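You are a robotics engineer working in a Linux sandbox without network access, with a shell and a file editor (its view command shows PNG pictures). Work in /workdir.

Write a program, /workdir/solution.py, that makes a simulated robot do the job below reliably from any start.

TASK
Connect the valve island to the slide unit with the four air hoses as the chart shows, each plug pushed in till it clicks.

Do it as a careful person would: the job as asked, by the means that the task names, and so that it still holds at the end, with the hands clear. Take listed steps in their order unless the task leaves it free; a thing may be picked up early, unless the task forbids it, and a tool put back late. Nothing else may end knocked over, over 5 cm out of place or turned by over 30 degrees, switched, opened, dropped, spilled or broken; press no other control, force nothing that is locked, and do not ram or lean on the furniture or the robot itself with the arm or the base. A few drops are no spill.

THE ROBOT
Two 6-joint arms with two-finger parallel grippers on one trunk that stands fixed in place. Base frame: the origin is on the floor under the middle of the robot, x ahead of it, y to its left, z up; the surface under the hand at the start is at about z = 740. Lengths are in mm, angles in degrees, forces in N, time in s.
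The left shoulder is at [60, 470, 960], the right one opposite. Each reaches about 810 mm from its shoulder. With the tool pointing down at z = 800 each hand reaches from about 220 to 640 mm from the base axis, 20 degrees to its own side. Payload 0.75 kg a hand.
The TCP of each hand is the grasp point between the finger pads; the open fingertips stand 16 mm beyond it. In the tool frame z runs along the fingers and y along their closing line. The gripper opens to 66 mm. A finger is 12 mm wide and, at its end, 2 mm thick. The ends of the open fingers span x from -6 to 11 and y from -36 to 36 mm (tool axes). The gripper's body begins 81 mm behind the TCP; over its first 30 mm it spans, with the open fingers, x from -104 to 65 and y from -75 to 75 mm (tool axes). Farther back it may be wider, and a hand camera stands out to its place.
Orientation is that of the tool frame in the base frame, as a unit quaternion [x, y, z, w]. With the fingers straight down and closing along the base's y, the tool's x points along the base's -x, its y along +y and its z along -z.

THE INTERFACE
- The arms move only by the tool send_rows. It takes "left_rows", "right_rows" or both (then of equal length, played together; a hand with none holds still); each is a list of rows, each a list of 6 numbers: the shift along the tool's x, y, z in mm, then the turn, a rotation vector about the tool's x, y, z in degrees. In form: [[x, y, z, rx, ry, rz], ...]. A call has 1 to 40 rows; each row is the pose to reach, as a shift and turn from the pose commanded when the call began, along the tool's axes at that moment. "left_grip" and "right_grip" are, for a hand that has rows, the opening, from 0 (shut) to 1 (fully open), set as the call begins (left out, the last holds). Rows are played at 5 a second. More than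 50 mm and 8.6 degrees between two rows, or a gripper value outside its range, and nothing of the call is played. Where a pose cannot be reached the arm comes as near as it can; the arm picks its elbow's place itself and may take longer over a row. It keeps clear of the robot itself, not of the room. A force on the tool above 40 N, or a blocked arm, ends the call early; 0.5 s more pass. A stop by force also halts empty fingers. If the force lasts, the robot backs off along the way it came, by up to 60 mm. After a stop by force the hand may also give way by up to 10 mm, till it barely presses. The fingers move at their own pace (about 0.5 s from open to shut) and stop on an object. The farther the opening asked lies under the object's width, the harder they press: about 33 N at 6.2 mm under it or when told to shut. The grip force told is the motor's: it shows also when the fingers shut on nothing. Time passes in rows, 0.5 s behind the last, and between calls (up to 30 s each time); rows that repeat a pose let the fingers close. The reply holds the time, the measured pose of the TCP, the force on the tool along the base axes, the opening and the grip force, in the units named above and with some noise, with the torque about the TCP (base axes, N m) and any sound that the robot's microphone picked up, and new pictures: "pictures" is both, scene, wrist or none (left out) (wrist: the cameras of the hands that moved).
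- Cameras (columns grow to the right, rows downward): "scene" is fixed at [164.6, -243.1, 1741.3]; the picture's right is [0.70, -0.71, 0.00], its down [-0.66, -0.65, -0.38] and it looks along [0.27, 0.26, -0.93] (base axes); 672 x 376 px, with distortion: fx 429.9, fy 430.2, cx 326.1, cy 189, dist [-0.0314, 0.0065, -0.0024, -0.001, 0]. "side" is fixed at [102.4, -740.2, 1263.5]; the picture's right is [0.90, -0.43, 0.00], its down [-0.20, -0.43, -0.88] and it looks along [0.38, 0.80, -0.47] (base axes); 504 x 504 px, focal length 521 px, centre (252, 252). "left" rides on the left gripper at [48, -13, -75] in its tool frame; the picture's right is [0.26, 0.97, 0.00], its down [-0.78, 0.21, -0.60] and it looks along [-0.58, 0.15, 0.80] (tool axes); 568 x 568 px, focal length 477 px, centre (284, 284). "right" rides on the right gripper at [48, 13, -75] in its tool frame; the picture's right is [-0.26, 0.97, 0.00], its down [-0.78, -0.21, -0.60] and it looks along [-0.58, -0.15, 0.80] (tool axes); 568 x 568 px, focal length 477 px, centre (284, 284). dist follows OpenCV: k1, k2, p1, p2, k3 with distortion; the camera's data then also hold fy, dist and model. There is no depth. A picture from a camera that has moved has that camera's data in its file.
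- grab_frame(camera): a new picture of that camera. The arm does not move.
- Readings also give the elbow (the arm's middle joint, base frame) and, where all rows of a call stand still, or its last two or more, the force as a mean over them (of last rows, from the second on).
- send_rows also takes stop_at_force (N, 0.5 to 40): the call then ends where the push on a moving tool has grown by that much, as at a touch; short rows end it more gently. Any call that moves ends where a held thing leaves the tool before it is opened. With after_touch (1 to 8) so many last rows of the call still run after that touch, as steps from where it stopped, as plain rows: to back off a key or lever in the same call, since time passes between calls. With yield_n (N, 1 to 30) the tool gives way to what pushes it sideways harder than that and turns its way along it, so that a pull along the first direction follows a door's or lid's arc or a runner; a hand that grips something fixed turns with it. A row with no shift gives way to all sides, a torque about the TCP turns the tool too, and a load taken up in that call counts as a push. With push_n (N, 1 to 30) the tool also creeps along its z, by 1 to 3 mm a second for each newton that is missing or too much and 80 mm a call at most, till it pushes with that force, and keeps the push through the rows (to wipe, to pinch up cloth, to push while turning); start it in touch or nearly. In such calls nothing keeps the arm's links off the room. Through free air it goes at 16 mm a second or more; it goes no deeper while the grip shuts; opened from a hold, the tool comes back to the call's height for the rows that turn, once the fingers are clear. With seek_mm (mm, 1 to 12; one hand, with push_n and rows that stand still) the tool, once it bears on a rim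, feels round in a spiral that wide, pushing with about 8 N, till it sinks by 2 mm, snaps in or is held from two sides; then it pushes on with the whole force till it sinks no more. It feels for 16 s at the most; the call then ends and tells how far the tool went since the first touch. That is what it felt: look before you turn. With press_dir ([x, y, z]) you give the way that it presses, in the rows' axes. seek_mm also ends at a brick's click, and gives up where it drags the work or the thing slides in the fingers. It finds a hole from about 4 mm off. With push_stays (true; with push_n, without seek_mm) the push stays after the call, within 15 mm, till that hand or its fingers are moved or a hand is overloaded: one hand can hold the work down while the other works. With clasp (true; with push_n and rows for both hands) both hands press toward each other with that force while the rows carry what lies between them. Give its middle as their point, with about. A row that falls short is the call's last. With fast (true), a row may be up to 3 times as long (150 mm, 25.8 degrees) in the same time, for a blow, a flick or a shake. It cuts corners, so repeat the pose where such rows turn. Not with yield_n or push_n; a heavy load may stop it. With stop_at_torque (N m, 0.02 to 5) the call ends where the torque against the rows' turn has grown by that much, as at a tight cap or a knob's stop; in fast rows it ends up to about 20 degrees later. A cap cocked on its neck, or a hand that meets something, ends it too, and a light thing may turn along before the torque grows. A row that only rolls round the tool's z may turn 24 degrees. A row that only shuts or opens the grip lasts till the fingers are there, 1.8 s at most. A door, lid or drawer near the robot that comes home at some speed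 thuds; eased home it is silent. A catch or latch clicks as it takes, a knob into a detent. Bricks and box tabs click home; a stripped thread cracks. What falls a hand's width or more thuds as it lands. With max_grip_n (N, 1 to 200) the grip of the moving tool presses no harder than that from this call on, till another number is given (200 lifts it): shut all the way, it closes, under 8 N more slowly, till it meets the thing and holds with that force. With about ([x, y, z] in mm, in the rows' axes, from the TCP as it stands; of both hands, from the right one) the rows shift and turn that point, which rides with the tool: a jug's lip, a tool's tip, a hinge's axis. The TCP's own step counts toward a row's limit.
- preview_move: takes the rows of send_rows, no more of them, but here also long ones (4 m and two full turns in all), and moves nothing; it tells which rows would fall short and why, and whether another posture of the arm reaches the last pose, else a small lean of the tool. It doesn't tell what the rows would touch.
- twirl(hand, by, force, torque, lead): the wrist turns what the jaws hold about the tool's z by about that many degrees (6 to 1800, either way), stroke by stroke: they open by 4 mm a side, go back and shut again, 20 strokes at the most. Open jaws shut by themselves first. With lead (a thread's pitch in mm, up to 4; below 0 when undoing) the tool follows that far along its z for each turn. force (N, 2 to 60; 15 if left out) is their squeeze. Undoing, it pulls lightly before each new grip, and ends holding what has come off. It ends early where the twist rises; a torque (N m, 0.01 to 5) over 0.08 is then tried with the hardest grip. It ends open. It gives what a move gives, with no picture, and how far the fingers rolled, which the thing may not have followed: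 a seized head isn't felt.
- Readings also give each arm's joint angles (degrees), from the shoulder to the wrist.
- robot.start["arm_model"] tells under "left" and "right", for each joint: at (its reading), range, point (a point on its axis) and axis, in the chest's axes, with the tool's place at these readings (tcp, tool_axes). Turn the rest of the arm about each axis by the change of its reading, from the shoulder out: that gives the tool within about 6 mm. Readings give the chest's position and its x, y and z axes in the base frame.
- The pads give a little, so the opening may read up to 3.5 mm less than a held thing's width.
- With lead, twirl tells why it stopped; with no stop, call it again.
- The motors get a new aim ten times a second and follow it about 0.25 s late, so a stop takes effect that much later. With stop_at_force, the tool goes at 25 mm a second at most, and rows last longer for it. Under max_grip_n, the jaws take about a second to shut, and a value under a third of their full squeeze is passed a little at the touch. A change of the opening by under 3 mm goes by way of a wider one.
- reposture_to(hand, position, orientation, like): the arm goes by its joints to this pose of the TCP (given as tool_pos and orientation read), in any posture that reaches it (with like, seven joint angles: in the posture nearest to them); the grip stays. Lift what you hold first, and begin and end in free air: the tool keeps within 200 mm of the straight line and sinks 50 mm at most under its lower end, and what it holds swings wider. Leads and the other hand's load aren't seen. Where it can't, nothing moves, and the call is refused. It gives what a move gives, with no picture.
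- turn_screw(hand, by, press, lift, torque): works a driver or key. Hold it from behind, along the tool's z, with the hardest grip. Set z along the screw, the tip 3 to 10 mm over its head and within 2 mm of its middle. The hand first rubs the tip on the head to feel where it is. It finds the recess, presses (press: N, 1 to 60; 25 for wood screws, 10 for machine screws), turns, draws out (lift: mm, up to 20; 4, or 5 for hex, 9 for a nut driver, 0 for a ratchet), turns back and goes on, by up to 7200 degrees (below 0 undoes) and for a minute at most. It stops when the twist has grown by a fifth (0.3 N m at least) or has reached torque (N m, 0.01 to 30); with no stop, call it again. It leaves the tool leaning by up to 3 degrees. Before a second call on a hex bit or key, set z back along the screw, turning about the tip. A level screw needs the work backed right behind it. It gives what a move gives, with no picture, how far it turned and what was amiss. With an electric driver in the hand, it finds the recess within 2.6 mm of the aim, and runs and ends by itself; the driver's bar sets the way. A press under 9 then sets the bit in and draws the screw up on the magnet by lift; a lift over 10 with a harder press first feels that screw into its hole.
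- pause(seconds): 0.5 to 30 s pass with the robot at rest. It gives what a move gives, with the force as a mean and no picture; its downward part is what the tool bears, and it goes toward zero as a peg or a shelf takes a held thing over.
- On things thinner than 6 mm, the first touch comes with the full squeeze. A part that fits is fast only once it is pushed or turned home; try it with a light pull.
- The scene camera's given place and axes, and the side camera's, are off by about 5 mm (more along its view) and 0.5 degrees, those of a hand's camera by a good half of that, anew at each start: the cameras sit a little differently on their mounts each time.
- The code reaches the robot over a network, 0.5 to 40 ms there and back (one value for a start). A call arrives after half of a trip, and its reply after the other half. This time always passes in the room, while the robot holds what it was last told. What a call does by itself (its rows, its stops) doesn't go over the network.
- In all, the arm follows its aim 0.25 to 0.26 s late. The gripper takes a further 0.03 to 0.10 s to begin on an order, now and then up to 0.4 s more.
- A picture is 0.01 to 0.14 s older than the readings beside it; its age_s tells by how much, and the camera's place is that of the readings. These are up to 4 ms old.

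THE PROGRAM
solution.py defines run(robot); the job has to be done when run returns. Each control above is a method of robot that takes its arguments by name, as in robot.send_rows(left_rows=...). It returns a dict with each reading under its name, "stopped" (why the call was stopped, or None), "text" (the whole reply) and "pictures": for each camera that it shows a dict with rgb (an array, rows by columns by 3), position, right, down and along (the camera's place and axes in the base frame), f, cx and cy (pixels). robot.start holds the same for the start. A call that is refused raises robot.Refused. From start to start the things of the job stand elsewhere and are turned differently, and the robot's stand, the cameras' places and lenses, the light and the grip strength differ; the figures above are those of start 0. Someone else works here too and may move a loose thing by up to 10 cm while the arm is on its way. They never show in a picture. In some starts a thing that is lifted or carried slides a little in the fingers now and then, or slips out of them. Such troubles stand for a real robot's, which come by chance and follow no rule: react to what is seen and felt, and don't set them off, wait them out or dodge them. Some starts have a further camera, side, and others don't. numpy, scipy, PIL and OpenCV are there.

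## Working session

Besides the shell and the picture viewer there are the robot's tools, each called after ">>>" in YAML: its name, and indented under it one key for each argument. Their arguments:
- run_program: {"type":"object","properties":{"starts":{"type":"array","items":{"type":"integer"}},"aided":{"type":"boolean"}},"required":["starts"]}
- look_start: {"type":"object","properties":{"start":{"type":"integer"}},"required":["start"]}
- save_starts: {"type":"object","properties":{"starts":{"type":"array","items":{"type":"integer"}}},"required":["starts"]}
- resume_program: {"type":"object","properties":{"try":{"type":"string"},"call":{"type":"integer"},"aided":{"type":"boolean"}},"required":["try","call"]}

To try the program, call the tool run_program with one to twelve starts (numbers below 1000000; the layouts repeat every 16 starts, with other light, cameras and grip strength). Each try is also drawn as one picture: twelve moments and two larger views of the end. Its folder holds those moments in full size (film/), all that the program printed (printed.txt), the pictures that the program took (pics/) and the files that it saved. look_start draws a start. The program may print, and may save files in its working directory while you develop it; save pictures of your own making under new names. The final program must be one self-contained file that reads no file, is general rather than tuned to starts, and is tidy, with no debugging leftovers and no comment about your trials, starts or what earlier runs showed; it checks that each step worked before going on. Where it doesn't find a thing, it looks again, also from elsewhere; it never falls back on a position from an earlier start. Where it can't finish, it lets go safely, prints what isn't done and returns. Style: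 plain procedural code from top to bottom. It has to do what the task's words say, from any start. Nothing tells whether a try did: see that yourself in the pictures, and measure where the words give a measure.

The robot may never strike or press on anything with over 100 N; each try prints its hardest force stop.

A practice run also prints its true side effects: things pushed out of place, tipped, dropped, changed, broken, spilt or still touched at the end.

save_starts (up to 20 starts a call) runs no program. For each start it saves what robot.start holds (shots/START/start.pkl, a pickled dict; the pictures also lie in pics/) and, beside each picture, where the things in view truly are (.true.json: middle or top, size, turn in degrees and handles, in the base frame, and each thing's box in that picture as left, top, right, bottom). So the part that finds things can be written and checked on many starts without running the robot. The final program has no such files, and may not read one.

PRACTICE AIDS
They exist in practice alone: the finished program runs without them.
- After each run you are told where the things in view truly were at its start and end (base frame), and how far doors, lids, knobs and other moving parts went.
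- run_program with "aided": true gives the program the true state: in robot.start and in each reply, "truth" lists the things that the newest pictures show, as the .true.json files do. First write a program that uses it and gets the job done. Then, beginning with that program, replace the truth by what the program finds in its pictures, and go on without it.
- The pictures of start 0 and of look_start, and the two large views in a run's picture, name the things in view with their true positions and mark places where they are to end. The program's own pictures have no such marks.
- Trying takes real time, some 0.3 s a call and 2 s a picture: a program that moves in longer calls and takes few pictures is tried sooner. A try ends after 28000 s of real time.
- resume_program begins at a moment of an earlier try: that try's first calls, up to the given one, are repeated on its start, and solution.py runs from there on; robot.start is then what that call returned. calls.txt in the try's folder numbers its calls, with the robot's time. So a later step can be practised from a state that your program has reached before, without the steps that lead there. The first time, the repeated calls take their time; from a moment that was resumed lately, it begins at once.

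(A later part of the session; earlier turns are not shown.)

```bash
cd /workdir; cat src/a_head.py src/b_kin.py src/c_move.py src/d_cal.py
```

```text
"""Connects the valve island to the slide unit with four push-in air hoses.

Lengths are in mm and angles in degrees. A pose is a position and a rotation matrix in the base frame.
"""
from functools import lru_cache
from itertools import product

import cv2
import numpy as np
from scipy.ndimage import gaussian_filter, map_coordinates
from scipy.spatial.transform import Rotation

# The chart, and the labels of each unit's ports from left to right.
CHART = {"blue": ("1A", "GRIP"), "yellow": ("1B", "OPEN"), "red": ("2A", "OUT"), "green": ("2B", "IN")}
LABELS = (("1A", "1B", "2A", "2B"), ("OUT", "IN", "OPEN", "GRIP"))
PORT_PITCH, PORT_HEIGHT, RING_RADIUS = 44.0, 39.0, 8.6
BENCH_GUESS = 740.0

HANDS = ("left", "right")
SIDE = {"left": 1.0, "right": -1.0}
JOINTS = [0, 1, 3, 4, 5, 6]
FULL_OPENING, FINGER_END = 66.0, 15.7
UP = np.array([0.0, 0.0, 1.0])

# What the program knows: the robot, its last reply, each arm's state and the calibration.
state = {}
arms = {}


def unit(v):
    return v / np.linalg.norm(v, axis=-1, keepdims=True)


def turn(vector):
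    return Rotation.from_rotvec(vector, degrees=True).as_matrix()


def turn_between(start, end):
    return Rotation.from_matrix(end @ np.swapaxes(start, -1, -2)).as_rotvec(degrees=True)


def heading(v):
    return np.degrees(np.arctan2(v[1], v[0]))


def along(yaw):
    return np.array([np.cos(np.radians(yaw)), np.sin(np.radians(yaw)), 0.0])


def facing(yaw):
    return turn([0.0, 0.0, yaw])


def attitude(yaw, tilt, roll=0.0):
    """Tool axes: facing yaw, fingers tilted forward by tilt, then rolled about the forward direction."""
    return Rotation.from_euler("ZXY", [yaw, roll, -tilt], degrees=True).as_matrix() @ np.diag([-1.0, 1.0, -1.0])


# ---------------------------------------------------------------- kinematics

def chain(hand, q):
    """Tool position and axes, joint axes and joint points for joint angles q (any leading shape)."""
    arm = arms[hand]
    angle = np.radians(q - arm["at"])[..., None, None]
    steps = np.eye(3) + np.sin(angle) * arm["cross"] + (1 - np.cos(angle)) * (arm["cross"] @ arm["cross"])
    axes, points = np.empty(q.shape + (3,)), np.empty(q.shape + (3,))
    R, shift = np.eye(3), np.zeros(3)
    for j, point in enumerate(arm["points"]):
        axes[..., j, :], points[..., j, :] = R @ arm["axes"][j], R @ point + shift
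        R = R @ steps[..., j, :, :]
        shift = points[..., j, :] - R @ point
    return R @ arm["tcp"] + shift, R @ arm["tool_axes"], axes, points


def gravity_load(hand, q):
    """Rough torque of the arm's own weight on each joint (N m)."""
    _, R, axes, points = chain(hand, q)
    load = np.zeros(q.shape)
    for weight, place, joints in ((5.0, points[..., 2, :], 2), (5.0, points[..., 4, :], 3),
                                  (9.0, points[..., 4, :] + 90 * R[..., 2], 5)):
        torque = np.cross(place[..., None, :] - points, -weight * UP) / 1000
        load[..., :joints] += (axes * torque).sum(-1)[..., :joints]
    return load


def arm_errors(hand, params):
    """Joint offsets, camera shift, camera turn and joint give of one arm, out of the calibration."""
    own = params[:18] if hand == "left" else params[18:36]
    return own[:6], own[6:9], own[9:12], own[12:]


def joint_errors(hand, q, params=None):
    offsets, _, _, give = arm_errors(hand, state["params"] if params is None else params)
    return offsets + give * gravity_load(hand, q)


def true_pose(hand, q=None, params=None):
    q = arms[hand]["q"] if q is None else q
    return chain(hand, q + joint_errors(hand, q, params))[:2]


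def camera_mount(hand, params=None):
    _, shift, twist, _ = arm_errors(hand, state["params"] if params is None else params)
    return arms[hand]["mount"][0] + shift, turn(twist) @ arms[hand]["mount"][1]


def camera_pose(hand, q=None, params=None):
    (p, R), (place, axes) = true_pose(hand, q, params), camera_mount(hand, params)
    return p + R @ place, R @ axes


def jacobian(hand, q):
    """Shift (mm) and turn (degrees) of the tool for each degree of each joint."""
    p, _, axes, points = chain(hand, q)
    return np.vstack([np.radians(np.cross(axes, p - points)).T, axes.T])


def solve_joints(hand, p, R, q):
    """Joint angles near q that put the nominal arm at the pose, or None."""
    q = np.array(q, float)
    for _ in range(40):
        now, axes = chain(hand, q)[:2]
        miss = np.r_[p - now, turn_between(axes, R)]
        if np.abs(miss).max() < 0.002:
            return q
        J = jacobian(hand, q)
        step = np.linalg.solve(J.T @ J + 1e-4 * np.eye(6), J.T @ miss)
        q += step * min(1.0, 20 / np.abs(step).max())
    return None


def joints_for(hand, p, R, q=None):
    """Joint readings at which the tool is truly at the pose, or None."""
    if q is None:
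        wrist = p - arms[hand]["hand_length"] * R[:, 2] - arms[hand]["points"][1]
        waist = -SIDE[hand] * heading(wrist)
        q = np.array([waist, 25.0, 90.0, 0.0, 60.0, waist + SIDE[hand] * heading(np.cross(R[:, 1], UP))])
    q = solve_joints(hand, p, R, q)
    return None if q is None else q - joint_errors(hand, q)


def ease_of(hand, p, R):
    """How comfortably the arm takes the pose: below 0 it is stretched, folded or near a joint's limit."""
    arm = arms[hand]
    reach = np.linalg.norm(p - arm["hand_length"] * R[:, 2] - arm["points"][1])
    stretch = min(arm["length"] - 8 - reach, reach - 230) / 25
    q = joints_for(hand, p, R) if stretch > 0 else None
    if q is None:
        return min(stretch, -0.01)
    limits = min((q - arm["range"][:, 0]).min(), (arm["range"][:, 1] - q).min()) - 4
    return min(stretch, limits / 10, (q[4] - 14) / 12, (110 - abs(q[3])) / 25)


# ---------------------------------------------------------------- motion

# A soft joint rests anywhere in a band round its command. Per joint, in degrees: the band's half
# width, its growth with the load, and the sag of its middle with the load.
BAND = np.array([0.15, 0.45, 0.25, 0.1, 0.17, 0.1])
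BAND_GROWTH = np.array([0.0, 0.04, 0.04, 0.0, 0.0, 0.0])
SAG = np.array([0.0, 0.145, 0.1, 0.5, 0.4, 0.0])
# How far each joint bends (degrees for each N m), and the most that the soft waist is wound up.
COMPLIANCE = np.array([0.85, 0.2, 0.2, 0.6, 0.4, 0.0])
MOST_WIND = 4.2


def set_up(robot):
    start = robot.start
    state.update(robot=robot, params=np.zeros(44), views=[], units=[False, False], plugged={}, plugs=[], heard=[])
    for hand in HANDS:
        model, picture = start["arm_model"][hand], start["pictures"][hand]
        chest, chest_axes = np.array(start["chest position"]), np.array(start["chest axes"]).T
        axes = unit(np.array(model["axis"])[JOINTS]) @ chest_axes.T
        points = np.array(model["point"])[JOINTS] @ chest_axes.T + chest
        tcp = chest_axes @ model["tcp"] + chest
        p, R = read_pose(start, hand)
        camera = Rotation.from_matrix(np.array([picture[k] for k in ("right", "down", "along")]).T).as_matrix()
        arms[hand] = dict(
            at=np.array(model["at"])[JOINTS], range=np.array(model["range"])[JOINTS], axes=axes, points=points,
            cross=np.cross(np.eye(3), axes[:, None]), tcp=tcp,
            tool_axes=chest_axes @ Rotation.from_matrix(np.array(model["tool_axes"]).T).as_matrix(),
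            length=np.linalg.norm(points[2] - points[1]) + np.linalg.norm(points[4] - points[2]),
            hand_length=np.linalg.norm(tcp - points[4]), mount=(R.T @ (picture["position"] - p), R.T @ camera),
            f=picture["f"], centre=np.array([picture["cx"], picture["cy"]]), trim=np.zeros((2, 6)),
            command=(p, R), sent=np.array(start[hand + "_joint angles"], float)[JOINTS], wind=np.zeros(6),
            studied=False, adrift=True)
    take_reply(start)


def read_pose(reply, hand):
    return np.array(reply[hand + "_tool_pos"], float), Rotation.from_quat(reply[hand + "_orientation"]).as_matrix()


def take_reply(reply):
    """Notes the joint angles, sharpened by the finer reading of the tool's pose."""
    state["reply"] = reply
    state["heard"] += [line for line in reply["text"].splitlines() if line.startswith("heard")]
    for hand in HANDS:
        q = np.array(reply[hand + "_joint angles"], float)[JOINTS]
        (p, R), (now, axes) = read_pose(reply, hand), chain(hand, q)[:2]
        weight = np.array([8.0] * 3 + [25.0] * 3)
        J, miss = jacobian(hand, q) * weight[:, None], np.r_[p - now, turn_between(axes, R)] * weight
        arms[hand]["q"] = q + np.linalg.solve(J.T @ J + 25.0 ** 2 * np.eye(6), J.T @ miss)


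def call(control, **arguments):
    """Calls one of the robot's controls and notes the reply; False if it is refused."""
    try:
        take_reply(getattr(state["robot"], control)(**arguments))
    except state["robot"].Refused as refusal:
        print(f"{control} was refused: {refusal}")
        return False
    return True


def lead(hand, q, side):
    """How far the command must lie from q for each joint to slide up (1), down (-1) or stay (0)."""
    load, (down, up) = gravity_load(hand, q), arms[hand]["trim"]
    band = BAND + BAND_GROWTH * np.abs(load) + (up - down) / 2
    return -SAG * load + (up + down) / 2 + side * band


def play(hand, commands, opening=None, picture=False):
    """Plays joint commands as rows; True if they all ran."""
    arm, marks = arms[hand], np.array([arms[hand]["sent"]] + commands)
    p, R = chain(hand, marks)[:2]
    size = np.maximum(np.linalg.norm(np.diff(p, axis=0), axis=1) / 47,
                      np.linalg.norm(turn_between(R[:-1], R[1:]), axis=1) / 8)
    commands = [q for a, b, n in zip(marks, marks[1:], size) for q in np.linspace(a, b, int(n) + 2)[1:]]
    for first in range(0, len(commands), 40):
        p, R = chain(hand, np.array(commands[first:first + 40]))[:2]
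        origin, axes = arm["command"]
        rows = np.c_[(p - origin) @ axes, Rotation.from_matrix(axes.T @ R).as_rotvec(degrees=True)]
        options = {hand + "_rows": rows.tolist()}
        if opening is not None:
            options[hand + "_grip"] = float(np.clip(opening / FULL_OPENING, 0, 1))
        last = first + 40 >= len(commands)
        if not call("send_rows", pictures="wrist" if picture and last else "none", **options):
            return False
        arm["command"], arm["sent"] = (p[-1], R[-1]), commands[min(first + 40, len(commands)) - 1]
        if state["reply"]["stopped"]:
            arm.update(command=read_pose(state["reply"], hand), sent=arm["q"], wind=np.zeros(6), adrift=True)
            return False
    return True


def anchor(hand):
    """Makes the commanded pose known exactly, by commanding an absolute one in free air."""
    arm = arms[hand]
    q = arm["q"] + lead(hand, arm["q"], 0)
    p, R = chain(hand, q)[:2]
    like = np.zeros(7)
    like[JOINTS] = q
    orientation = Rotation.from_matrix(R).as_quat().tolist()
    if call("reposture_to", hand=hand, position=p.tolist(), orientation=orientation, like=like.tolist()):
        arm.update(command=(p, R), sent=q, wind=np.zeros(6), adrift=False)


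def path_to(hand, q0, p, R, speed):
    """Joint angles, row by row, that take the tool from q0 along a straight line to the pose; None if out of reach."""
    p0, R0 = true_pose(hand, q0)
    swing = np.linalg.norm(turn_between(R0, R))
    q1 = joints_for(hand, p, R, None if swing > 15 or np.linalg.norm(p - p0) > 80 else q0)
    if q1 is None:
        return None
    count = int(np.ceil(5 * max(np.linalg.norm(p - p0) / speed, swing / 28, np.abs(q1 - q0).max() / 34))) + 3
    pace = np.minimum(np.minimum(np.arange(1, count + 1) / 2, np.arange(count, 0, -1) ** 1.5 / 6), 1)
    path = []
    for share in np.cumsum(pace) / pace.sum():
        blend = q0 + share * (q1 - q0)
        now, J = true_pose(hand, blend)[0], jacobian(hand, blend)
        bulge = np.r_[p0 + share * (p - p0) - now, 0, 0, 0]
        path.append(blend + np.linalg.solve(J.T @ J + 0.3 * np.diag([1, 1, 1, 0.1, 0.1, 0.1]), J.T @ bulge))


def move(hand, p, R, speed=150.0, opening=None, picture=False, push=None):
    """Takes the tool along a straight line to the true pose, leading each joint by its friction.

    With push (N, base axes) the joints are also wound up by as much as that force bends them.
    """
    arm = arms[hand]
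    path = path_to(hand, arm["q"], p, R, speed)
    if path is None:
        return False
    wind = np.zeros(6) if push is None else COMPLIANCE * (np.degrees(jacobian(hand, path[-1])[:3]).T @ push) / 1000
    wind[0] = np.clip(wind[0], -MOST_WIND, MOST_WIND)
    side, start, before, commands = np.zeros(6), arm["q"], arm["q"], []
    for q, share in zip(path, np.linspace(0, 1, len(path) + 1)[1:]):
        moving = np.abs(q - before) > 0.03
        side[moving], before = np.sign(q - before)[moving], np.where(moving, q, before)
        commands.append(q + lead(hand, q, side) + arm["wind"] + share * (wind - arm["wind"]))
    free = push is None and not arm["wind"].any()
    arm["wind"] = wind
    if not play(hand, [(arm["sent"] + commands[0]) / 2] + commands + [commands[-1]], opening, picture):
        return False
    if free:
        learn_friction(hand, start, path[-1], side)
    return np.linalg.norm(true_pose(hand)[0] - p) < 12


def learn_friction(hand, start, goal, side):
    """Shifts the band edge that each joint slid on by part of what the joint fell short."""
    arm = arms[hand]
    for j in np.flatnonzero(side):
        edge, short = int(side[j] > 0), np.clip(goal[j] - arm["q"][j], -0.3, 0.3)
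        arm["trim"][edge, j] = np.clip(arm["trim"][edge, j] + 0.3 * short, -0.5, 0.5)


def grip(hand, opening, picture=False):
    return play(hand, [arms[hand]["sent"]] * 5, opening, picture)


def width_of(hand):
    return state["reply"][hand + "_width"]


def force_on(hand):
    return np.array(state["reply"][hand + "_contact_force"])


# ---------------------------------------------------------------- keeping clear

# Boxes round each unit, from the middle of its row of ports: (behind the face, to the left, up) twice.
UNIT_BOXES = (
    ((0, -98, -40, 60, 98, 36), (8, -84, 0, 52, 84, 90), (20, 98, -40, 40, 124, 10), (125, -300, -40, 400, 300, 300)),
    ((0, -100, -40, 60, 100, 38), (8, -100, 0, 52, 100, 78), (18, -55, 0, 42, 55, 114), (125, -300, -40, 400, 300, 300)))
PLUGGED_BOX = (-45, -7.5, -7.5, 0, 7.5, 7.5)
STAND_BOX = (-400, -700, 0, 177, 700, 835)
# The gripper's rail, drive, camera and wrist, given like the fingers' parts.
BODY_PARTS = [((-32, 25, -79, 79, -66), (-32, 25, -79, 79, -95)), ((-105, -60, -26, 26, -79), (-105, -40, -26, 26, -135)),
              ((35, 66, -26, 26, -62), (35, 66, -26, 26, -88)), ((-40, 40, -40, 40, -95), (-40, 40, -40, 40, -220))]


def finger_parts(opening):
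    """The two fingers in the tool frame, as parts that each run between two rectangles (x, x, y, y, z)."""
    parts = []
    for way in (1, -1):
        inner = way * opening / 2
        root = (-29, 30, inner, inner + way * 27)
        parts += [((-3, 8, inner, inner + way * 2, FINGER_END), root + (-32,)), (root + (-32,), root + (-66,))]
< truncated lines 341-369 >
...above the bench."""
    return p[2] + (hand_points(round(opening)) @ R[2]).min() - bench_z()


def travel(hand, p, R, speed=180.0, opening=None, picture=False, laden=False):
    """A longer move: straight where that is clear, else by way of poses farther up and back. Laden, it stays near."""
    wide = max(width_of(hand), opening or 0)
    ends, routes = [true_pose(hand), (p, R)], [[]]
    for back, height in ((50, 70), (100, 70), (45, 180)) if laden else ((45, 180),):
        ways = [(place + back * unit((arms[hand]["points"][1] - place) * [1, 0.5, 0])
                 + max(10 if laden else 30, bench_z() + height - place[2]) * UP, axes) for place, axes in ends]
        routes += [ways[:1], ways[1:], ways]
    if not laden:
        routes.append([ways[0], rest_pose(hand), ways[1]])
    room = min([28.0 if laden else 15.0] + [clearance(*end, wide) - 2 for end in ends])
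    low = min([50.0] + [height_of(*end, wide) - 4 for end in ends])
    for route in routes:
        path = [arms[hand]["q"]]
        for pose in route + ends[1:]:
            leg = path_to(hand, path[-1], *pose, speed)
            if leg is None:
                break
            path += list(leg)
        else:
            poses = zip(*true_pose(hand, np.array(path)))
            if all(clearance(*pose, wide) > room and height_of(*pose, wide) > low for pose in poses):
                return all(move(hand, *pose, speed) for pose in route) and move(hand, p, R, speed, opening, picture)
    return False


def rest_pose(hand):
    return np.array([300.0, SIDE[hand] * 470, 980.0]), attitude(0, 0)


def park(hand):
    if np.linalg.norm(true_pose(hand)[0] - rest_pose(hand)[0]) > 20:
        travel(hand, *rest_pose(hand), speed=220)


def other(hand):
    return HANDS[1 - HANDS.index(hand)]

# ---------------------------------------------------------------- ports and calibration

# Likely size of each arm error: joint offsets, camera shift, camera turn and joint give.
ARM_SPREAD = [1.3, 0.5, 0.5, 2.5, 1.6, 2.2, 2.0, 2.0, 2.0, 0.3, 0.3, 0.3, 1e-3, 0.03, 0.08, 0.3, 0.3, 1e-3]


def snapshot(hand):
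    """The hand camera's newest picture, white balanced, with where it was taken from."""
    reply = state["reply"]
    if hand not in (reply.get("pictures") or {}):
        reply = state["robot"].grab_frame(camera=hand)
    image = reply["pictures"][hand]["rgb"].astype(np.float32) + 4
    sample = image[::4, ::4].reshape(-1, 3)
    sample = sample[sample.max(1) < 250]
    sample = sample[sample.sum(1) >= np.percentile(sample.sum(1), 35)]
    image /= np.median(sample / sample.mean(1, keepdims=True), 0)
    return dict(hand=hand, image=image, q=arms[hand]["q"], pose=camera_pose(hand), opening=width_of(hand))


def to_pixels(hand, seen):
    """Picture coordinates (of pixel centres) of points given in the camera's frame."""
    return seen[..., :2] / np.maximum(seen[..., 2:], 1e-6) * arms[hand]["f"] + arms[hand]["centre"] - 0.5


def project(view, points):
    place, axes = view["pose"]
    return to_pixels(view["hand"], (points - place) @ axes)


def on_level(view, pixels, z):
    """Where the rays through pixels meet the height z, and how deep in the view that is."""
    arm, (place, axes) = arms[view["hand"]], view["pose"]
    flat = (np.asarray(pixels, float) + 0.5 - arm["centre"]) / arm["f"]
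    rays = np.concatenate([flat, np.ones(flat.shape[:-1] + (1,))], -1) @ axes.T
    depth = (z - place[2]) / np.minimum(rays[..., 2], -0.02)
    return place + rays * depth[..., None], depth


def sample(image, pixels):
    return map_coordinates(image, [pixels[..., 1], pixels[..., 0]], order=1, mode="nearest")


def find_rings(view):
    """Pixel centres and radii of whole brass rings with a dark hole."""
    log = np.log(cv2.GaussianBlur(view["image"], (0, 0), 0.8))
    warm, red = log[..., 0] - log[..., 2], log[..., 0] - log[..., 1]
    grey = view["image"][..., :2].mean(2)
    rings = []
    for level in (0.3, 0.2, 0.45, 0.12):
        mask = ((warm > level) & (red < 0.6 * warm + 0.05)).astype(np.uint8)
        for outline in cv2.findContours(mask, cv2.RETR_EXTERNAL, cv2.CHAIN_APPROX_NONE)[0]:
            m = cv2.moments(cv2.convexHull(outline))
            if not 20 < len(outline) < 400 or m["m00"] < 30:
                continue
            centre = np.array([m["m10"], m["m01"]]) / m["m00"]
            spread, axes = np.linalg.eigh(np.array([[m["mu20"], m["mu11"]], [m["mu11"], m["mu02"]]]) / m["m00"])
            radii = 2 * np.sqrt(np.abs(spread)) + 0.4
            if radii[0] < 0.35 * radii[1] or radii[1] < 5 or any(np.linalg.norm(centre - c) < r for c, r in rings):
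                continue
            centre = hole_centre(grey, warm, centre, axes * radii)
            if centre is not None:
                rings.append((centre, radii[1]))
    return rings


def hole_centre(grey, warm, centre, ellipse):
    """Middle of the dark hole inside a ring's ellipse, or None if it does not look like a port."""
    t = np.linspace(0, 2 * np.pi, 32, endpoint=False)
    spokes = np.c_[np.cos(t), np.sin(t)] @ ellipse.T
    waves = np.c_[np.ones(32), np.cos(t), np.sin(t), np.cos(2 * t), np.sin(2 * t)]
    brass, warmth = np.median(sample(grey, centre + 0.72 * spokes)), sample(warm, centre + 0.72 * spokes)
    stands_out = warmth - sample(warm, centre + 1.45 * spokes) > 0.4 * np.median(warmth)
    if (sample(grey, centre + 0.1 * spokes).mean() > 0.72 * brass or stands_out.mean() < 0.8
            or warmth.min() < 0.4 * np.median(warmth)):
        return None
    steps, each = np.linspace(0, 0.72, 37), np.arange(32)
    for _ in range(3):
        profile = sample(grey, centre + steps[:, None, None] * spokes)
        level = (profile[:6].mean() + brass) / 2
        i = np.argmax(profile[3:] > level, 0) + 3
        inner, outer = profile[i - 1, each], profile[i, each]
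        good = (outer > level) & (inner <= level)
        if good.sum() < 29:
            return None
        radius = (steps[i - 1] + 0.02 * (level - inner) / np.maximum(outer - inner, 1e-3))[good]
        shape = np.linalg.lstsq(waves[good], radius, rcond=None)[0]
        centre = centre + ellipse @ shape[1:3]
    is_round = np.std(waves[good] @ shape - radius) < 0.025 and np.hypot(*shape[3:]) < 0.09
    return centre if is_round and 0.27 < shape[0] < 0.58 else None


def all_ports(params=None):
    """Centres of the eight ports: the valve island's from left to right, then the slide unit's."""
    units = (state["params"] if params is None else params)[36:].reshape(2, 4)
    steps = (1.5 - np.arange(4))[:, None] * PORT_PITCH
    return np.vstack([u[:3] + steps * along(u[3] + 90) for u in units])


def port_yaw(port):
    return state["params"][39 + 4 * (port // 4)]


def bench_z():
    return state["params"][38] - PORT_HEIGHT if state["units"][0] else BENCH_GUESS


def rows_of_four(view, rings):
    """Each run of four evenly spaced rings in the view: their places and pixels from left to right."""
    pixels = np.array([centre for centre, _ in rings]).reshape(-1, 2)
    places = on_level(view, pixels, BENCH_GUESS + PORT_HEIGHT)[0]
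    rows = []
    for first in places:
        for last in places:
            if first[1] > last[1] and 0.8 < np.linalg.norm(last - first) / (3 * PORT_PITCH) < 1.2:
                gaps = np.linalg.norm(np.linspace(first, last, 4)[:, None] - places, axis=2)
                if gaps.min(1).max() < 6:
                    rows.append((places[gaps.argmin(1)], pixels[gaps.argmin(1)]))
    return rows


def add_view(view, ports, pixels):
    """Keeps ring sightings for the calibration, weighted for the small unknown error of each posture."""
    place, axes = view["pose"]
    seen = (all_ports()[ports] - place) @ axes
    nudged = [seen + 0.25 * e for e in np.eye(3)] + [seen @ turn(0.05 * e) for e in np.eye(3)]
    shared = np.array([(to_pixels(view["hand"], s) - to_pixels(view["hand"], seen)).ravel() for s in nudged])
    noise = shared.T @ shared + 0.25 ** 2 * np.eye(2 * len(ports))
    state["views"].append(dict(hand=view["hand"], q=view["q"], ports=list(ports), pixels=np.array(pixels),
                               whiten=np.linalg.inv(np.linalg.cholesky(noise))))


def ring_misses(params):
    ports, misses = all_ports(params), []
    for hand in HANDS:
        views = [v for v in state["views"] if v["hand"] == hand]
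        if views:
            for v, place, axes in zip(views, *camera_pose(hand, np.array([v["q"] for v in views]), params)):
                misses.append(v["whiten"] @ (to_pixels(hand, (ports[v["ports"]] - place) @ axes) - v["pixels"]).ravel())
    return np.concatenate(misses)


def calibrate(rounds=3):
    """Fits both arms' errors and both units' places to all ring sightings."""
    params = state["params"]
    spread = np.array(ARM_SPREAD * 2 + [1e3, 1e3, 4.0, 1e2] * 2)
    prior = np.zeros(44)
    prior[36:] = params[36:]
    prior[[38, 42]] = BENCH_GUESS + PORT_HEIGHT
    level = np.zeros(44)
    level[[38, 42]] = 10, -10
    for i in range(rounds):
        miss = ring_misses(params)
        J = np.array([(ring_misses(params + 1e-3 * e) - miss) / 1e-3 for e in np.eye(44)]).T
        weight = 1 / (1 + (miss / 3) ** 2) if i > 0 else np.ones(len(miss))
        normal = J.T @ (weight[:, None] * J) + np.diag(spread ** -2.0) + np.outer(level, level)
        slope = J.T @ (weight * miss) + (params - prior) / spread ** 2 + level * (level @ params)
        params = params - np.linalg.solve(normal, slope)
    state["params"] = params


def use_rings(view):
    """Adds the view's ports to the calibration and returns them. Till the arm is studied, only whole rows count."""
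    rings, matches = find_rings(view), {}
    if arms[view["hand"]]["studied"]:
        expected, (place, axes) = project(view, all_ports()), view["pose"]
        scale = arms[view["hand"]]["f"] / np.maximum((all_ports() - place) @ axes[:, 2], 1)
        for centre, radius in rings:
            off = np.linalg.norm(expected - centre, axis=1) / scale
            port = int(off.argmin())
            if off[port] < 8 and 0.7 < radius / scale[port] / RING_RADIUS < 1.4 and port not in state["plugged"]:
                matches[port] = centre
    else:
        for places, pixels in rows_of_four(view, rings):
            gaps = np.linalg.norm(all_ports().reshape(2, 4, 3).mean(1) - places.mean(0), axis=1)
            if gaps.min() < 100:
                matches.update(zip(4 * gaps.argmin() + np.arange(4), pixels))
    if matches:
        add_view(view, list(matches), list(matches.values()))
        calibrate()
        view["pose"] = camera_pose(view["hand"], view["q"])
    return list(matches)


def aim_at(hand, target, distance, R):
    """Tool position from which the camera sees the target just clear of the fingertips."""
    place, axes = camera_mount(hand)
    return target - R @ (place + distance * axes @ unit(np.array([0.0, -0.27, 1.0])))


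def fit_to_look(hand, p, R):
    return height_of(p, R, FULL_OPENING) > 55 and clearance(p, R, FULL_OPENING) > 25 and ease_of(hand, p, R) > 0.3


def look_at(hand, target, distance, attitudes):
    """A view of the target in the first of the attitudes (yaw, tilt, roll) that the arm can take, or None."""
    for yaw, tilt, roll in attitudes:
        R = attitude(yaw, tilt, roll)
        p = aim_at(hand, target, distance, R)
        if fit_to_look(hand, p, R):
            park(other(hand))
            if travel(hand, p, R, opening=FULL_OPENING, picture=True):
                return snapshot(hand)
    return None


def find_unit(hand):
    """Looks along the back of the bench for the unit on this hand's side."""
    index = HANDS.index(hand)
    middle = all_ports()[:4].mean(0)[1] - 135 if index else -115
    for yaw, tilt in ((-20, 22), (-40, 30), (0, 30)):
        for x, y in ((520, 130), (520, 30), (520, 230), (520, -60), (600, 100), (440, 100), (520, 330)):
            target = np.array([x, middle + SIDE[hand] * y, BENCH_GUESS + PORT_HEIGHT])
            view = look_at(hand, target, 380, [(SIDE[hand] * yaw, tilt, 0)])
            rows = rows_of_four(view, find_rings(view)) if view else []
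            rows = [row for row in rows if index == 0 or row[0][:, 1].mean() < middle]
            if rows:
                places, pixels = max(rows, key=lambda row: SIDE[hand] * row[0][0, 1])
                state["params"][36 + 4 * index:40 + 4 * index] = np.r_[places.mean(0), heading(places[0] - places[3]) - 90]
                state["units"][index] = True
                add_view(view, 4 * index + np.arange(4), pixels)
                calibrate()
                return True
    return False


def sight_of_ports(hand, p, R, ports):
    """Whether the camera would see all these ports whole and not too aslant, with the tool at the pose."""
    place, axes = camera_mount(hand)
    rays = all_ports()[ports] - (p + R @ place)
    in_tool = rays @ R
    pixels = to_pixels(hand, in_tool @ axes)
    between_fingers = np.abs(place[1] + in_tool[:, 1] * (16 - place[2]) / in_tool[:, 2]) < 27
    past_fingers = place[0] + in_tool[:, 0] * (16 - place[2]) / in_tool[:, 2] > 14
    return bool((np.abs(pixels - arms[hand]["centre"]) < arms[hand]["centre"] - 30).all()
                and (between_fingers | past_fingers).all() and (unit(rays) @ along(port_yaw(ports[0])) > 0.45).all())


def study_unit(hand, index, count):
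    """Views a unit's ports from postures as unlike as can be, which calibrates the arm and places the unit."""
    ports, chance, poses = 4 * index + np.arange(4), np.random.default_rng(index), []
    target = all_ports()[ports].mean(0)
    for distance, yaw, tilt, roll, shift in chance.uniform([190, -65, -5, -40, -50], [480, 40, 50, 35, 50], (2000, 5)):
        R = attitude(SIDE[hand] * yaw, tilt, SIDE[hand] * roll)
        p = aim_at(hand, target + shift * R[:, 1], distance, R)
        if len(poses) < 80 and p[0] < target[0] - 70 and sight_of_ports(hand, p, R, ports) and fit_to_look(hand, p, R):
            q = joints_for(hand, p, R)
            if abs(q[3]) < 65 and abs(q[5]) < 130:
                poses.append((q, distance, p, R))
    tried, good = [view["q"] for view in state["views"] if view["hand"] == hand], 0
    park(other(hand))
    for _ in range(2 * count + 2 if poses else 0):
        q, _, p, R = max(poses, key=lambda pose: np.linalg.norm(
            (np.array(tried) - pose[0]) * [1.5, 1, 1, 1, 1, 0.7], axis=1).min() / pose[1])
        tried.append(q)
        if travel(hand, p, R, opening=FULL_OPENING, picture=True) and use_rings(snapshot(hand)):
            good += 1
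        if good == count:
            break
    return good


def survey_units():
    """Finds both units and calibrates both arms on their ports."""
    for hand in HANDS:
        anchor(hand)
    park("right")
    if not (find_unit("left") and study_unit("left", 0, 7) >= 3 and find_unit("right") and study_unit("right", 1, 7) >= 3):
        return False
    study_unit("right", 0, 2)
    study_unit("left", 1, 2)
    for hand in HANDS:
        arms[hand]["studied"] = True
    return True
```

```bash
cd /workdir; cat src/g_pick.py src/g_tug.py
```

```text
# ---------------------------------------------------------------- picking up and putting down

# How far beyond the TCP a plug lies in a good hold, and in the slightest one that will do.
HOLD_DEPTH, MOST_DEPTH = 12.3, 20.5
# Tilts of the fingers toward the stem, and twists of the hand about its fingers.
SEATING_GRASPS, OTHER_GRASPS = ((20, 25, 30, 35, 40), (0,)), ((-20, -10, 0, 10, 20, 30, 40), (0, 180))
HELD_WIDTH = (11.0, 15.2)


def pose_for(hold, place, yaw, roll):
    """Tool pose that has the held plug level at a place and heading, with the hand rolled about the plug."""
    R = facing(yaw) @ turn([roll, 0.0, 0.0]) @ upright(hold[1][:, 0]).T
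    return place - R @ hold[0], R


def seat_plan(hand, port, hold):
    """The merit and the roll of the best way to seat a held plug in a port; the merit is below 0 if there is none."""
    forward, plans = along(port_yaw(port)), [(-1.0, 0.0)]
    for roll in -SIDE[hand] * np.array([0, 10, 20, 30]):
        p, R = pose_for(hold, all_ports()[port] - HEX_HALF * forward, port_yaw(port), roll)
        ease = min(ease_of(hand, p + 3 * forward, R), ease_of(hand, p - 50 * forward, R))
        room = clearance(p, R, 18, but=port) if ease > 0.05 else -1
        if room > 0:
            plans.append((2 + min(ease, 1) + min(room, 3) / 6 - abs(roll) / 60, roll))
    return max(plans)


def grasp_pose(plug, plan):
    """Tool pose with a lying plug between the fingertips and the lower fingertip on the bench."""
    R = attitude(heading(plug["axes"][:, 0]), plan["tilt"], plan["roll"]) @ facing(plan["twist"])
    depth = height_of(plug["place"], R, plan["opening"]) / R[2, 2]
    return plug["place"] - max(depth, HOLD_DEPTH - 1.5) * R[:, 2], R


def plan_pick(plug, port=None):
    """The best way to take a plug: so that it can be seated in the port or, with no port, just to move it."""
    plans = []
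    for hand, tilt, twist in product(HANDS, *(SEATING_GRASPS if port is not None else OTHER_GRASPS)):
        seat = 1 if port is None else seat_plan(hand, port, (np.array([0, 0, HOLD_DEPTH]), attitude(0, tilt).T))[0]
        for roll in (0, 10, -10, 20, -20) + ((25, -25, 30, -30, 35, -35, 40, -40) if port is None else ()):
            plan = dict(hand=hand, tilt=tilt, twist=twist, roll=roll, opening=21.0 if abs(roll) < 15 else 18.0)
            p, R = grasp_pose(plug, plan)
            usable = seat > 0 and np.linalg.norm(plug["place"] - p) < MOST_DEPTH
            ease = min(ease_of(hand, p, R), ease_of(hand, p - 45 * R[:, 2], R)) if usable else -1
            room = clearance(p, R, plan["opening"]) if ease > 0.05 else -1
            if room > 2:
                plan["merit"] = seat + min(ease, 1) + min(room, 10) / 10 - abs(roll) / 20 - abs(tilt - 26) / 30 - twist / 500
                plans.append(plan)
                if ease > 1 and room > 10:
                    break
    return max(plans, key=lambda plan: plan["merit"], default=None)


def holding(hand):
    return HELD_WIDTH[0] < width_of(hand) < HELD_WIDTH[1] and state["reply"][hand + "_grip_force"] > 5


def back_away(hand, distance=45.0):
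    p, R = true_pose(hand)
    move(hand, p - distance * R[:, 2], R, 80)
    if arms[hand]["adrift"]:
        anchor(hand)


def let_go(hand, opening=22.0):
    grip(hand, opening)
    back_away(hand)


def touch_down(hand, p, R, sink):
    """Lowers the fingertips to the bench, which is expected with the tool at the pose, and leaves them aimed
    a little into it."""
    for height in (3.0, 0.5, -1.5, -3.5, -5.5, -7.5):
        goal = p + height * UP
        if not move(hand, goal, R, 40):
            return False
        short = true_pose(hand)[0][2] - goal[2]
        if short + force_on(hand)[2] / 5 > 2 + max(height, 0):
            P(' down',height,short,force_on(hand)[2])
            return move(hand, true_pose(hand)[0] - sink * UP, R, 40)
    return False


def pick(plug, plan):
    """Takes a plug by its hexagon and lifts it. Returns the hold, or None with the hand empty."""
    hand, opening = plan["hand"], plan["opening"]
    park(other(hand))
    for height, wider, spread in ((45, 8, ON_BENCH), (20, 0, SEEN_CLOSE)):
        p, R = grasp_pose(plug, plan)
        if not travel(hand, p - height * R[:, 2], R, opening=opening + wider, picture=True):
            P('no way to hover')
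            return None
        view = snapshot(hand)
        guesses = [(plug["place"], facing(heading(plug["axes"][:, 0])) @ turn([spin, 0, 0])) for spin in (0, 30)]
        place, axes, quality = best_fit(view, plug["colour"], guesses, spread, WIDE_SEARCH)
        P('hover',view['name'],place-plug['place'],place[2]-bench_z(),turn_between(plug['axes'],axes),quality)
        if quality < 0.4:
            back_away(hand, 50 - height)
            return None
        plug.update(place=place, axes=axes)
    p, R = grasp_pose(plug, plan)
    if clearance(p, R, opening) < 0 or not touch_down(hand, p, R, abs(plan["roll"]) / 15):
        P('no touch',clearance(p, R, opening))
        back_away(hand)
        return None
    landed = true_pose(hand)[0]
    P('landed',landed-p,'height',height_of(*true_pose(hand),opening))
    grip(hand, 0, picture=True)
    p, R = true_pose(hand)
    place = (plug["place"] + np.clip(landed[2] - grasp_pose(plug, plan)[0][2], -8, 1.5) * UP - p) @ R
    P('gripped',width_of(hand),place)
    hold = holding(hand) and see_hold(snapshot(hand), (place, R.T @ plug["axes"]))
    if not hold:
        let_go(hand, opening + 3)
        return None
    back_away(hand)
    return hold


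def spots_for(plug, port):
    """Clear places and headings on the bench for a plug to lie in, the handiest first."""
    middle, yaw = all_ports().mean(0), heading(plug["axes"][:, 0])
    others = [p["place"] for p in state["plugs"] if p is not plug]
    anchors = [all_ports()[p] for p, colour in state["plugged"].items() if colour == plug["colour"]]
    spots = []
    for ahead, aside, swing in product(range(110, 260, 35), range(-300, 301, 50), range(-90, 91, 30)):
        place = np.array([middle[0] - ahead, plug["place"][1] + aside, bench_z() + HEX_FLAT])
        if (place[0] > 260 and all(np.linalg.norm(place - p) > 55 for p in others)
                and all(np.linalg.norm(place - p) < 520 for p in anchors)):
            cost = np.linalg.norm(place - plug["place"]) + 1.5 * abs(swing) + 0.3 * abs(place[1] - all_ports()[port][1])
            spots.append((cost + 100 * sum(shadow(p, place) for p in state["plugged"]), place, yaw + swing))
    return [spot[1:] for spot in sorted(spots, key=lambda spot: spot[0])]


def shadow(port, place):
    """How much a plug in this port and its hose would be in the way of taking one that lies at the place."""
    middle, mouth = all_ports().mean(0), all_ports()[port]
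    outward = (place[1] - mouth[1]) * np.sign(mouth[1] - middle[1])
    if mouth[0] - place[0] < 130 and abs(outward) < 70:
        return 3
    return int(-abs(mouth[1] - middle[1]) < outward < 30)


def put_down(hand, plug, hold, port):
    """Lays the held plug where it can be taken for its port even if the hose swings it round, and lets go."""
    p, R = true_pose(hand)
    plug.update(place=p + R @ hold[0], axes=R @ hold[1])
    tries = 0
    for place, yaw in spots_for(plug, port) if holding(hand) else []:
        p, R = pose_for(hold, place, yaw, 0)
        p = p + max(0.5, 0.5 - height_of(p, R, 14)) * UP
        if min(ease_of(hand, p, R), ease_of(hand, p + 40 * UP, R)) > 0.2 and clearance(p, R, 24) > 15:
            tries += 1
            swings = (0,) if tries > 150 else (35, -35, 0)
            if all(plan_pick(dict(place=place + 10 * along(yaw + swing), axes=facing(yaw + swing)), port) for swing in swings):
                P('put down',place,yaw,tries)
                if travel(hand, p + 40 * UP, R, 120, laden=True) or not holding(hand):
                    break
    p, R = true_pose(hand)
    plug.update(place=p + R @ hold[0], axes=R @ hold[1])
    drop = min(height_of(p, R, 14), plug["place"][2] - bench_z() - HEX_CORNER) - 1
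    if holding(hand) and clearance(p - drop * UP, R, 24) > 0:
        move(hand, p - drop * UP, R, 60)
    let_go(hand, 24)
    plug["place"][2] = bench_z() + HEX_FLAT


# ---------------------------------------------------------------- dragging a plug out by its hose

HOSE_RADIUS, HOSE_LENGTH, HOSE_OPENING = 3.0, 595.0, 18.0


def hose_spots(view, colour, near):
    """Where a view shows straight pieces of a hose to grip. Beside another hose, one finger is set between the two."""
    maps, corner = bench_map(view, near, 260, HOSE_RADIUS)
    cells, spots = np.argwhere(maps[colour] > 0.5), []
    for cell in cells[::40]:
        piece = cells[np.linalg.norm(cells - cell, axis=1) < 15]
        if len(piece) < 100:
            continue
        spread, axes = np.linalg.eigh(np.cov(piece.T))
        (width, length), middle, direction = np.sqrt(12 * np.abs(spread)), piece.mean(0), axes[:, 1]
        right, left = neighbours(maps, colour, middle, direction)
        seen = strip(maps["seen"], middle, direction, (-9, 10), (-13, 14)).min() > 0.5
        aside = (int(right) - int(left)) * (HOSE_OPENING / 2 - HOSE_RADIUS + 0.5)
        place = corner + np.r_[middle, 0] + aside * along(heading(direction) + 90)
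        if seen and width < 9 and length > 25 and not (left and right) and place[0] < all_ports()[:, 0].min():
            spots.append(dict(place=place, axes=facing(heading(direction)), crowded=left or right))
    return spots


def drag_shifts(spots, colour, port, stuck):
    """Spots and shifts that leave the hose slack, first those that trail its plug nearest to open bench."""
    home, drags = all_ports()[port] + port_axes(port) @ [-190, 100 if port < 4 else -100, -PORT_HEIGHT], []
    anchors = all_ports()[[p for p, seated in state["plugged"].items() if seated == colour]]
    for spot, length, yaw in product(spots, (80, 120, 160), range(0, 360, 30)):
        goal, tail = spot["place"] + length * along(yaw), np.linalg.norm(stuck - spot["place"])
        before, after = (np.linalg.norm(anchors - place, axis=1) for place in (spot["place"], goal))
        slack = (before > 150).all() and (after < np.maximum(before, HOSE_LENGTH - 60 - 1.4 * tail)).all()
        if slack and np.linalg.norm(stuck - goal) > tail + 30:
            end = goal + tail * unit(stuck - goal)
            drags.append((np.linalg.norm(end - home) + tail / 3 + 60 * spot["crowded"], spot, goal - spot["place"]))
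    return [drag[1:] for drag in sorted(drags, key=lambda drag: drag[0])]


def plan_drag(drags):
    """Hand, grip pose and shift of the first of the drags that an arm can make, or None."""
    def is_free(hand, p, R):
        return all(ease_of(hand, q, R) > 0.2 and clearance(q, R, HOSE_OPENING) > 6 for q in (p, p - 45 * R[:, 2]))

    for spot, shift in drags:
        if "grips" not in spot:
            grips = [(hand, *grasp_pose(spot, dict(tilt=tilt, roll=0, twist=twist, opening=HOSE_OPENING)))
                     for tilt, hand, twist in product((0, 15, -15, 30, -30), HANDS, (0, 180))]
            spot["grips"] = [way for way in grips if is_free(*way)]
        for hand, p, R in spot["grips"]:
            if all(is_free(hand, p + share * shift, R) for share in (1, 0.25, 0.5)):
                return hand, p, R, shift
    return None


def drag_out(colour, port, stuck):
    """Takes the hose near a plug that cannot be taken itself, and drags that end into the open."""
    middle, spots = all_ports().mean(0), []
    for inward, distance in ((0, 320), (130 * np.sign(middle[1] - stuck[1]), 380)):
        view = look_down(np.array([(stuck[0] + middle[0]) / 2 - 120, stuck[1] + inward, bench_z()]), distance)
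        spots += hose_spots(view, colour, stuck) if view else []
    plan = plan_drag(drag_shifts(spots, colour, port, stuck))
    P('DRAG',colour,port,stuck,len(spots),plan and (plan[0],plan[1],plan[2][:,2],plan[3]))
    if not plan:
        return
    hand, p, R, shift = plan
    park(other(hand))
    if not travel(hand, p - 45 * R[:, 2], R, opening=HOSE_OPENING):
        return
    if touch_down(hand, p, R, 0) and grip(hand, 0) and width_of(hand) > 0.8:
        P(' hose',width_of(hand),state['reply'][hand+'_grip_force'])
        for place in np.linspace(p, p + shift, round(np.linalg.norm(shift) / 10) + 1):
            follows = move(hand, place + 15 * UP, R, 50, push=np.zeros(3))
            P(' dragged',width_of(hand),true_pose(hand)[0]-place,-force_on(hand) @ unit(shift))
            if not follows or -force_on(hand) @ unit(shift) > 9:
                break
        move(hand, true_pose(hand)[0] - 10 * UP, R, 50)
    let_go(hand, HOSE_OPENING)
```

```bash
cd /workdir; cat src/h_seat.py src/i_run.py
```

```text
# ---------------------------------------------------------------- plugging in

STEM_LENGTH = STEM_TIP - HEX_HALF
# Where a hole may lie from where it is seen (to the left, up), and how near the stem must come to slide in.
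HOLE_OFFSETS = np.stack(np.meshgrid(*[np.arange(-5, 5.01, 0.25)] * 2, indexing="ij"), -1)
CAPTURE = 1.2


def port_axes(port):
    return facing(port_yaw(port))


def see_hole(view, port):
    """Where the port's hole is, as seen between the fingers; None if it does not show."""
    centre, forward, eye = all_ports()[port], along(port_yaw(port)), view["pose"][0]
    for pixel, _ in find_rings(view):
        ray = on_level(view, pixel, centre[2])[0] - eye
        hit = eye + ray * ((centre - eye) @ forward) / (ray @ forward)
        if np.linalg.norm(hit - centre) < 5:
            return hit
    return None


def stem_pose(job, offset):
    """Tool pose with the stem's tip at an offset (in, left, up) from the hole."""
    place = job["hole"] + port_axes(job["port"]) @ (np.asarray(offset) - [STEM_TIP, 0, 0])
    return pose_for(job["hold"], place, port_yaw(job["port"]), job["roll"])


def stem_offset(job):
    p, R = true_pose(job["hand"])
    return (p + R @ (job["hold"][0] + STEM_TIP * job["hold"][1][:, 0]) - job["hole"]) @ port_axes(job["port"])


def take_aim(job, offset):
    """Brings the stem before the port and looks at the hold; False if the plug is lost or held too badly."""
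    hand = job["hand"]
    if not (travel(hand, *stem_pose(job, offset), 130, picture=True, laden=True) and holding(hand)):
        return False
    job["view"] = snapshot(hand)
    hold = see_hold(job["view"], job["hold"])
    if not hold:
        return False
    job["hold"] = hold
    merit, job["roll"] = seat_plan(hand, job["port"], hold)
    return merit > 0


def try_hole(job, aim):
    """Feels gently for the hole at one spot. Returns whether the stem seems to go in, and where it met the port."""
    hand = job["hand"]
    for standoff in (5.0, 2.5, 2.5, 2.5):
        move(hand, *stem_pose(job, np.r_[-standoff, aim]), 25)
        if standoff < 3 and np.linalg.norm(stem_offset(job)[1:] - aim) < 0.45:
            break
    trail = [stem_offset(job)]
    for depth in (2.0, 5.0):
        move(hand, *stem_pose(job, np.r_[depth, aim]), 20, push=np.zeros(3))
        trail.append(stem_offset(job))
    P(' peck',aim,*trail,np.array(state['reply'][hand+'_contact_force']))
    return holding(hand) and trail[2][0] > min(3.0, trail[1][0] + 0.7), (trail[0][1:] + trail[1][1:]) / 2


def push_home(job):
    """Pushes the stem in harder and harder till it clicks, then lets the arm slacken. True if it clicked."""
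    hand, forward, heard = job["hand"], along(port_yaw(job["port"])), len(state["heard"])
    line = stem_offset(job)[1:]
    for force in (3, 6, 9, 12, 15, 18, 21, 24):
        clicked = "snap" in str(state["heard"][heard:])
        goal = np.r_[min(stem_offset(job)[0] + 2.5, STEM_LENGTH + 6), line]
        moved = move(hand, *stem_pose(job, goal), 20, push=force * forward)
        P(' push',force,stem_offset(job),np.array(state['reply'][hand+'_contact_force']),width_of(hand))
        if clicked or not moved or (force > 3 and stem_offset(job)[0] < 4.5):
            break
    move(hand, *stem_pose(job, np.r_[stem_offset(job)[0] - 0.3, line]), 20, push=np.zeros(3))
    P(' relaxed',stem_offset(job),np.array(state['reply'][hand+'_contact_force']))
    return "snap" in str(state["heard"][heard:])


def plug_in(job):
    """Carries the held plug to its port and seats it. If that fails, the plug is left clear of the port."""
    hand, port = job["hand"], job["port"]
    merit, job["roll"] = seat_plan(hand, port, job["hold"])
    job["hole"] = all_ports()[port]
    if merit < 0 or not take_aim(job, (-50, 0, 15)):
        return False
    belief = 1 / (1 + ((HOLE_OFFSETS / [1.0, 1.3]) ** 2).sum(-1) / 4) ** 3
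    for attempt in range(12):
        aim = HOLE_OFFSETS.reshape(-1, 2)[gaussian_filter(belief, 3).argmax()]
        if not take_aim(job, (-9, *aim) if attempt % 3 else (-22, -1.5 * SIDE[hand], -8)):
            break
        hole = None if attempt % 3 else see_hole(job["view"], port)
        P(' hole',port,None if hole is None else hole-all_ports()[port],'roll',job['roll'])
        job["hole"] = job["hole"] if hole is None else hole
        went_in, met = try_hole(job, aim)
        if went_in and push_home(job):
            P('SEATED',port,hand,'attempt',attempt,'met',met)
            return True
        belief *= 1 - 0.85 / (1 + (np.linalg.norm(HOLE_OFFSETS - met, axis=-1) / CAPTURE) ** 6)
        move(hand, *stem_pose(job, np.r_[-6, stem_offset(job)[1:]]), 25)
    move(hand, *stem_pose(job, (-40, 0, 10)), 60)
    return False


# ---------------------------------------------------------------- checking the seated plugs

def seated_plug(view, port):
    """The pose of the plug in a port and the gap before its hexagon, as a view shows them; None if it does not."""
    axes = port_axes(port)
    guesses = [(all_ports()[port] - (HEX_HALF + gap) * axes[:, 0], axes @ turn([spin, 0, 0]))
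               for gap in (0, 5, 10) for spin in (0, 30)]
    place, _, quality = best_fit(view, state["plugged"][port], guesses, IN_PORT, NEAR_SEARCH)
    gap = (all_ports()[port] - place) @ axes[:, 0] - HEX_HALF
    P(' seen',view['name'],port,'gap',gap,quality)
    return dict(place=place, axes=axes, gap=gap) if quality > 0.55 else None


def reseat(port, plug):
    """Grips a plug that stands in its port but not deep enough, and pushes it home."""
    holds = [(hand, (np.array([0, 0, HOLD_DEPTH - 2]), attitude(0, tilt).T)) for hand in HANDS for tilt in SEATING_GRASPS[0]]
    hand, hold = max(holds, key=lambda way: seat_plan(way[0], port, way[1])[0])
    merit, roll = seat_plan(hand, port, hold)
    p, R = pose_for(hold, plug["place"], port_yaw(port), roll)
    park(other(hand))
    if merit > 0 and travel(hand, p - 45 * R[:, 2], R, opening=22):
        if move(hand, p, R, 50) and grip(hand, 0) and holding(hand):
            p, R = true_pose(hand)
            hold = (plug["place"] - p) @ R, R.T @ plug["axes"]
            P('RESEAT',port,push_home(dict(hand=hand, port=port, hold=hold, roll=roll, hole=all_ports()[port])))
        let_go(hand)


def look_at_ports(ports, yaw, tilt, roll):
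    """A view of some of one unit's ports by the arm on its side, leaned outward as far as its reach needs."""
    hand = HANDS[ports[0] // 4]
    attitudes = [(SIDE[hand] * (yaw - lean), tilt + lean / 2, SIDE[hand] * (roll - lean / 2))
                 for lean in (0, 10, 20, 30)]
    return look_at(hand, all_ports()[ports].mean(0), 230, attitudes)


def check_ports(ports, clicked):
    """Looks at the plugs in these ports, pushes home those that stand out and strikes those that are gone.

    Returns the ports that were amiss. A plug that cannot be made out is trusted only if it has clicked.
    """
    unsure, faults = set(ports), {} if clicked else dict.fromkeys(ports)
    for index, angles in product((0, 1), ((0, 0, 0), (-25, 5, -15), (0, 22, 0), (-40, 15, -10))):
        todo = sorted(port for port in unsure if port // 4 == index)
        view = todo and look_at_ports(todo, *angles)
        for port in todo if view else []:
            empty = see_hole(view, port) is not None
            plug = None if empty else seated_plug(view, port)
            if empty or plug:
                faults[port] = plug
            if plug and plug["gap"] < 2:
                del faults[port]
                unsure.remove(port)
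            elif empty:
                unsure.remove(port)
    P('CHECK',unsure,{k:v and v['gap'] for k,v in faults.items()})
    for port, plug in faults.items():
        if plug:
            reseat(port, plug)
        else:
            del state["plugged"][port]
    return list(faults)


# ---------------------------------------------------------------- the job

def ports_of(colour):
    return [4 * side + LABELS[side].index(label) for side, label in enumerate(CHART[colour])]


def open_ends():
    """Colour and port of each hose end that is still to be seated, the inner hoses first."""
    ends = [(colour, port) for colour in reversed(CHART) for port in ports_of(colour)]
    return [end for end in ends if end[1] not in state["plugged"]]


def next_end(tries):
    """The end to do next. A plug that others would get in the way of goes early, one among other hoses late."""
    ends = open_ends()
    plugs = [last_seen(*end) for end in ends]
    shadows = np.array([[shadow(a[1], plug["place"]) if plug and a != b else 0 for b, plug in zip(ends, plugs)]
                        for a in ends])
    costs = np.arange(len(ends)) + 10 * (shadows.sum(1) - shadows.sum(0))
    costs += [15 if plug and plug["crowded"] else 0 for plug in plugs]
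    costs += [100 * (tries[port] // 5) for _, port in ends]
    return ends[costs.argmin()]


def free_plug(colour, port, sighting):
    """Deals with a plug that cannot be taken: it may stand half in its port, else it is dragged into the open."""
    state["plugged"][port] = colour
    check_ports([port], clicked=False)
    if port in state["plugged"]:
        forget(sighting)
    else:
        drag_out(colour, port, sighting["place"] if sighting else all_ports()[port] - PORT_HEIGHT * UP)


def connect_end(colour, port, awkward):
    """One go at seating a hose's loose plug, or at least at moving it to a better place. Tells how that went."""
    last = last_seen(colour, port)
    plug = locate(colour, port)
    if not plug:
        free_plug(colour, port, last)
        return "not found"
    ports = [end[1] for end in open_ends() if end[0] == colour]
    port = ports[0] if plug["place"][1] > all_ports()[:, 1].mean() else ports[-1]
    direct = plan_pick(plug, port)
    plan = direct or plan_pick(plug)
    P('PLAN',colour,port,bool(direct),plan)
    if awkward or not plan:
        free_plug(colour, port, plug)
        return "moved"
    hold = pick(plug, plan)
    if not hold:
        return "missed"
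    job = dict(hand=plan["hand"], port=port, hold=hold)
    if not (direct and plug_in(job)):
        put_down(plan["hand"], plug, job["hold"], port)
        return "moved"
    let_go(plan["hand"])
    state["plugged"][port] = colour
    forget(plug)
    return "seated"


def connect_all():
    """Seats every end, and returns the ports whose plugs the last check found amiss."""
    tries, misses = np.zeros(8, int), np.zeros(8, int)
    for _ in range(4):
        while any(tries[port] < 15 for _, port in open_ends()):
            colour, port = next_end(tries)
            checkpoint('%s%d_%d'%(colour,port,_N['call']))
            outcome = connect_end(colour, port, awkward=misses[port] >= 2)
            tries[port] += 5 if outcome == "not found" else 1
            misses[port] = misses[port] + 1 if outcome == "missed" else 0
        faults = check_ports(list(state["plugged"]), clicked=True)
        if not faults:
            break
    return faults


def run(robot):
    set_up(robot)
    faults = []
    if survey_units():
        P(state['params'][36:],np.std(ring_misses(state['params'])))
        scan_bench()
        faults = connect_all()
    else:
        print("The ports of the valve island and the slide unit could not be made out.")
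    for hand in HANDS:
        park(hand)
    for colour in CHART:
        for port in ports_of(colour):
            if port in faults or port not in state["plugged"]:
                print(f"Not done: the {colour} hose is not seated in {LABELS[port // 4][port % 4]}.")
    P('END',state['plugged'])
```

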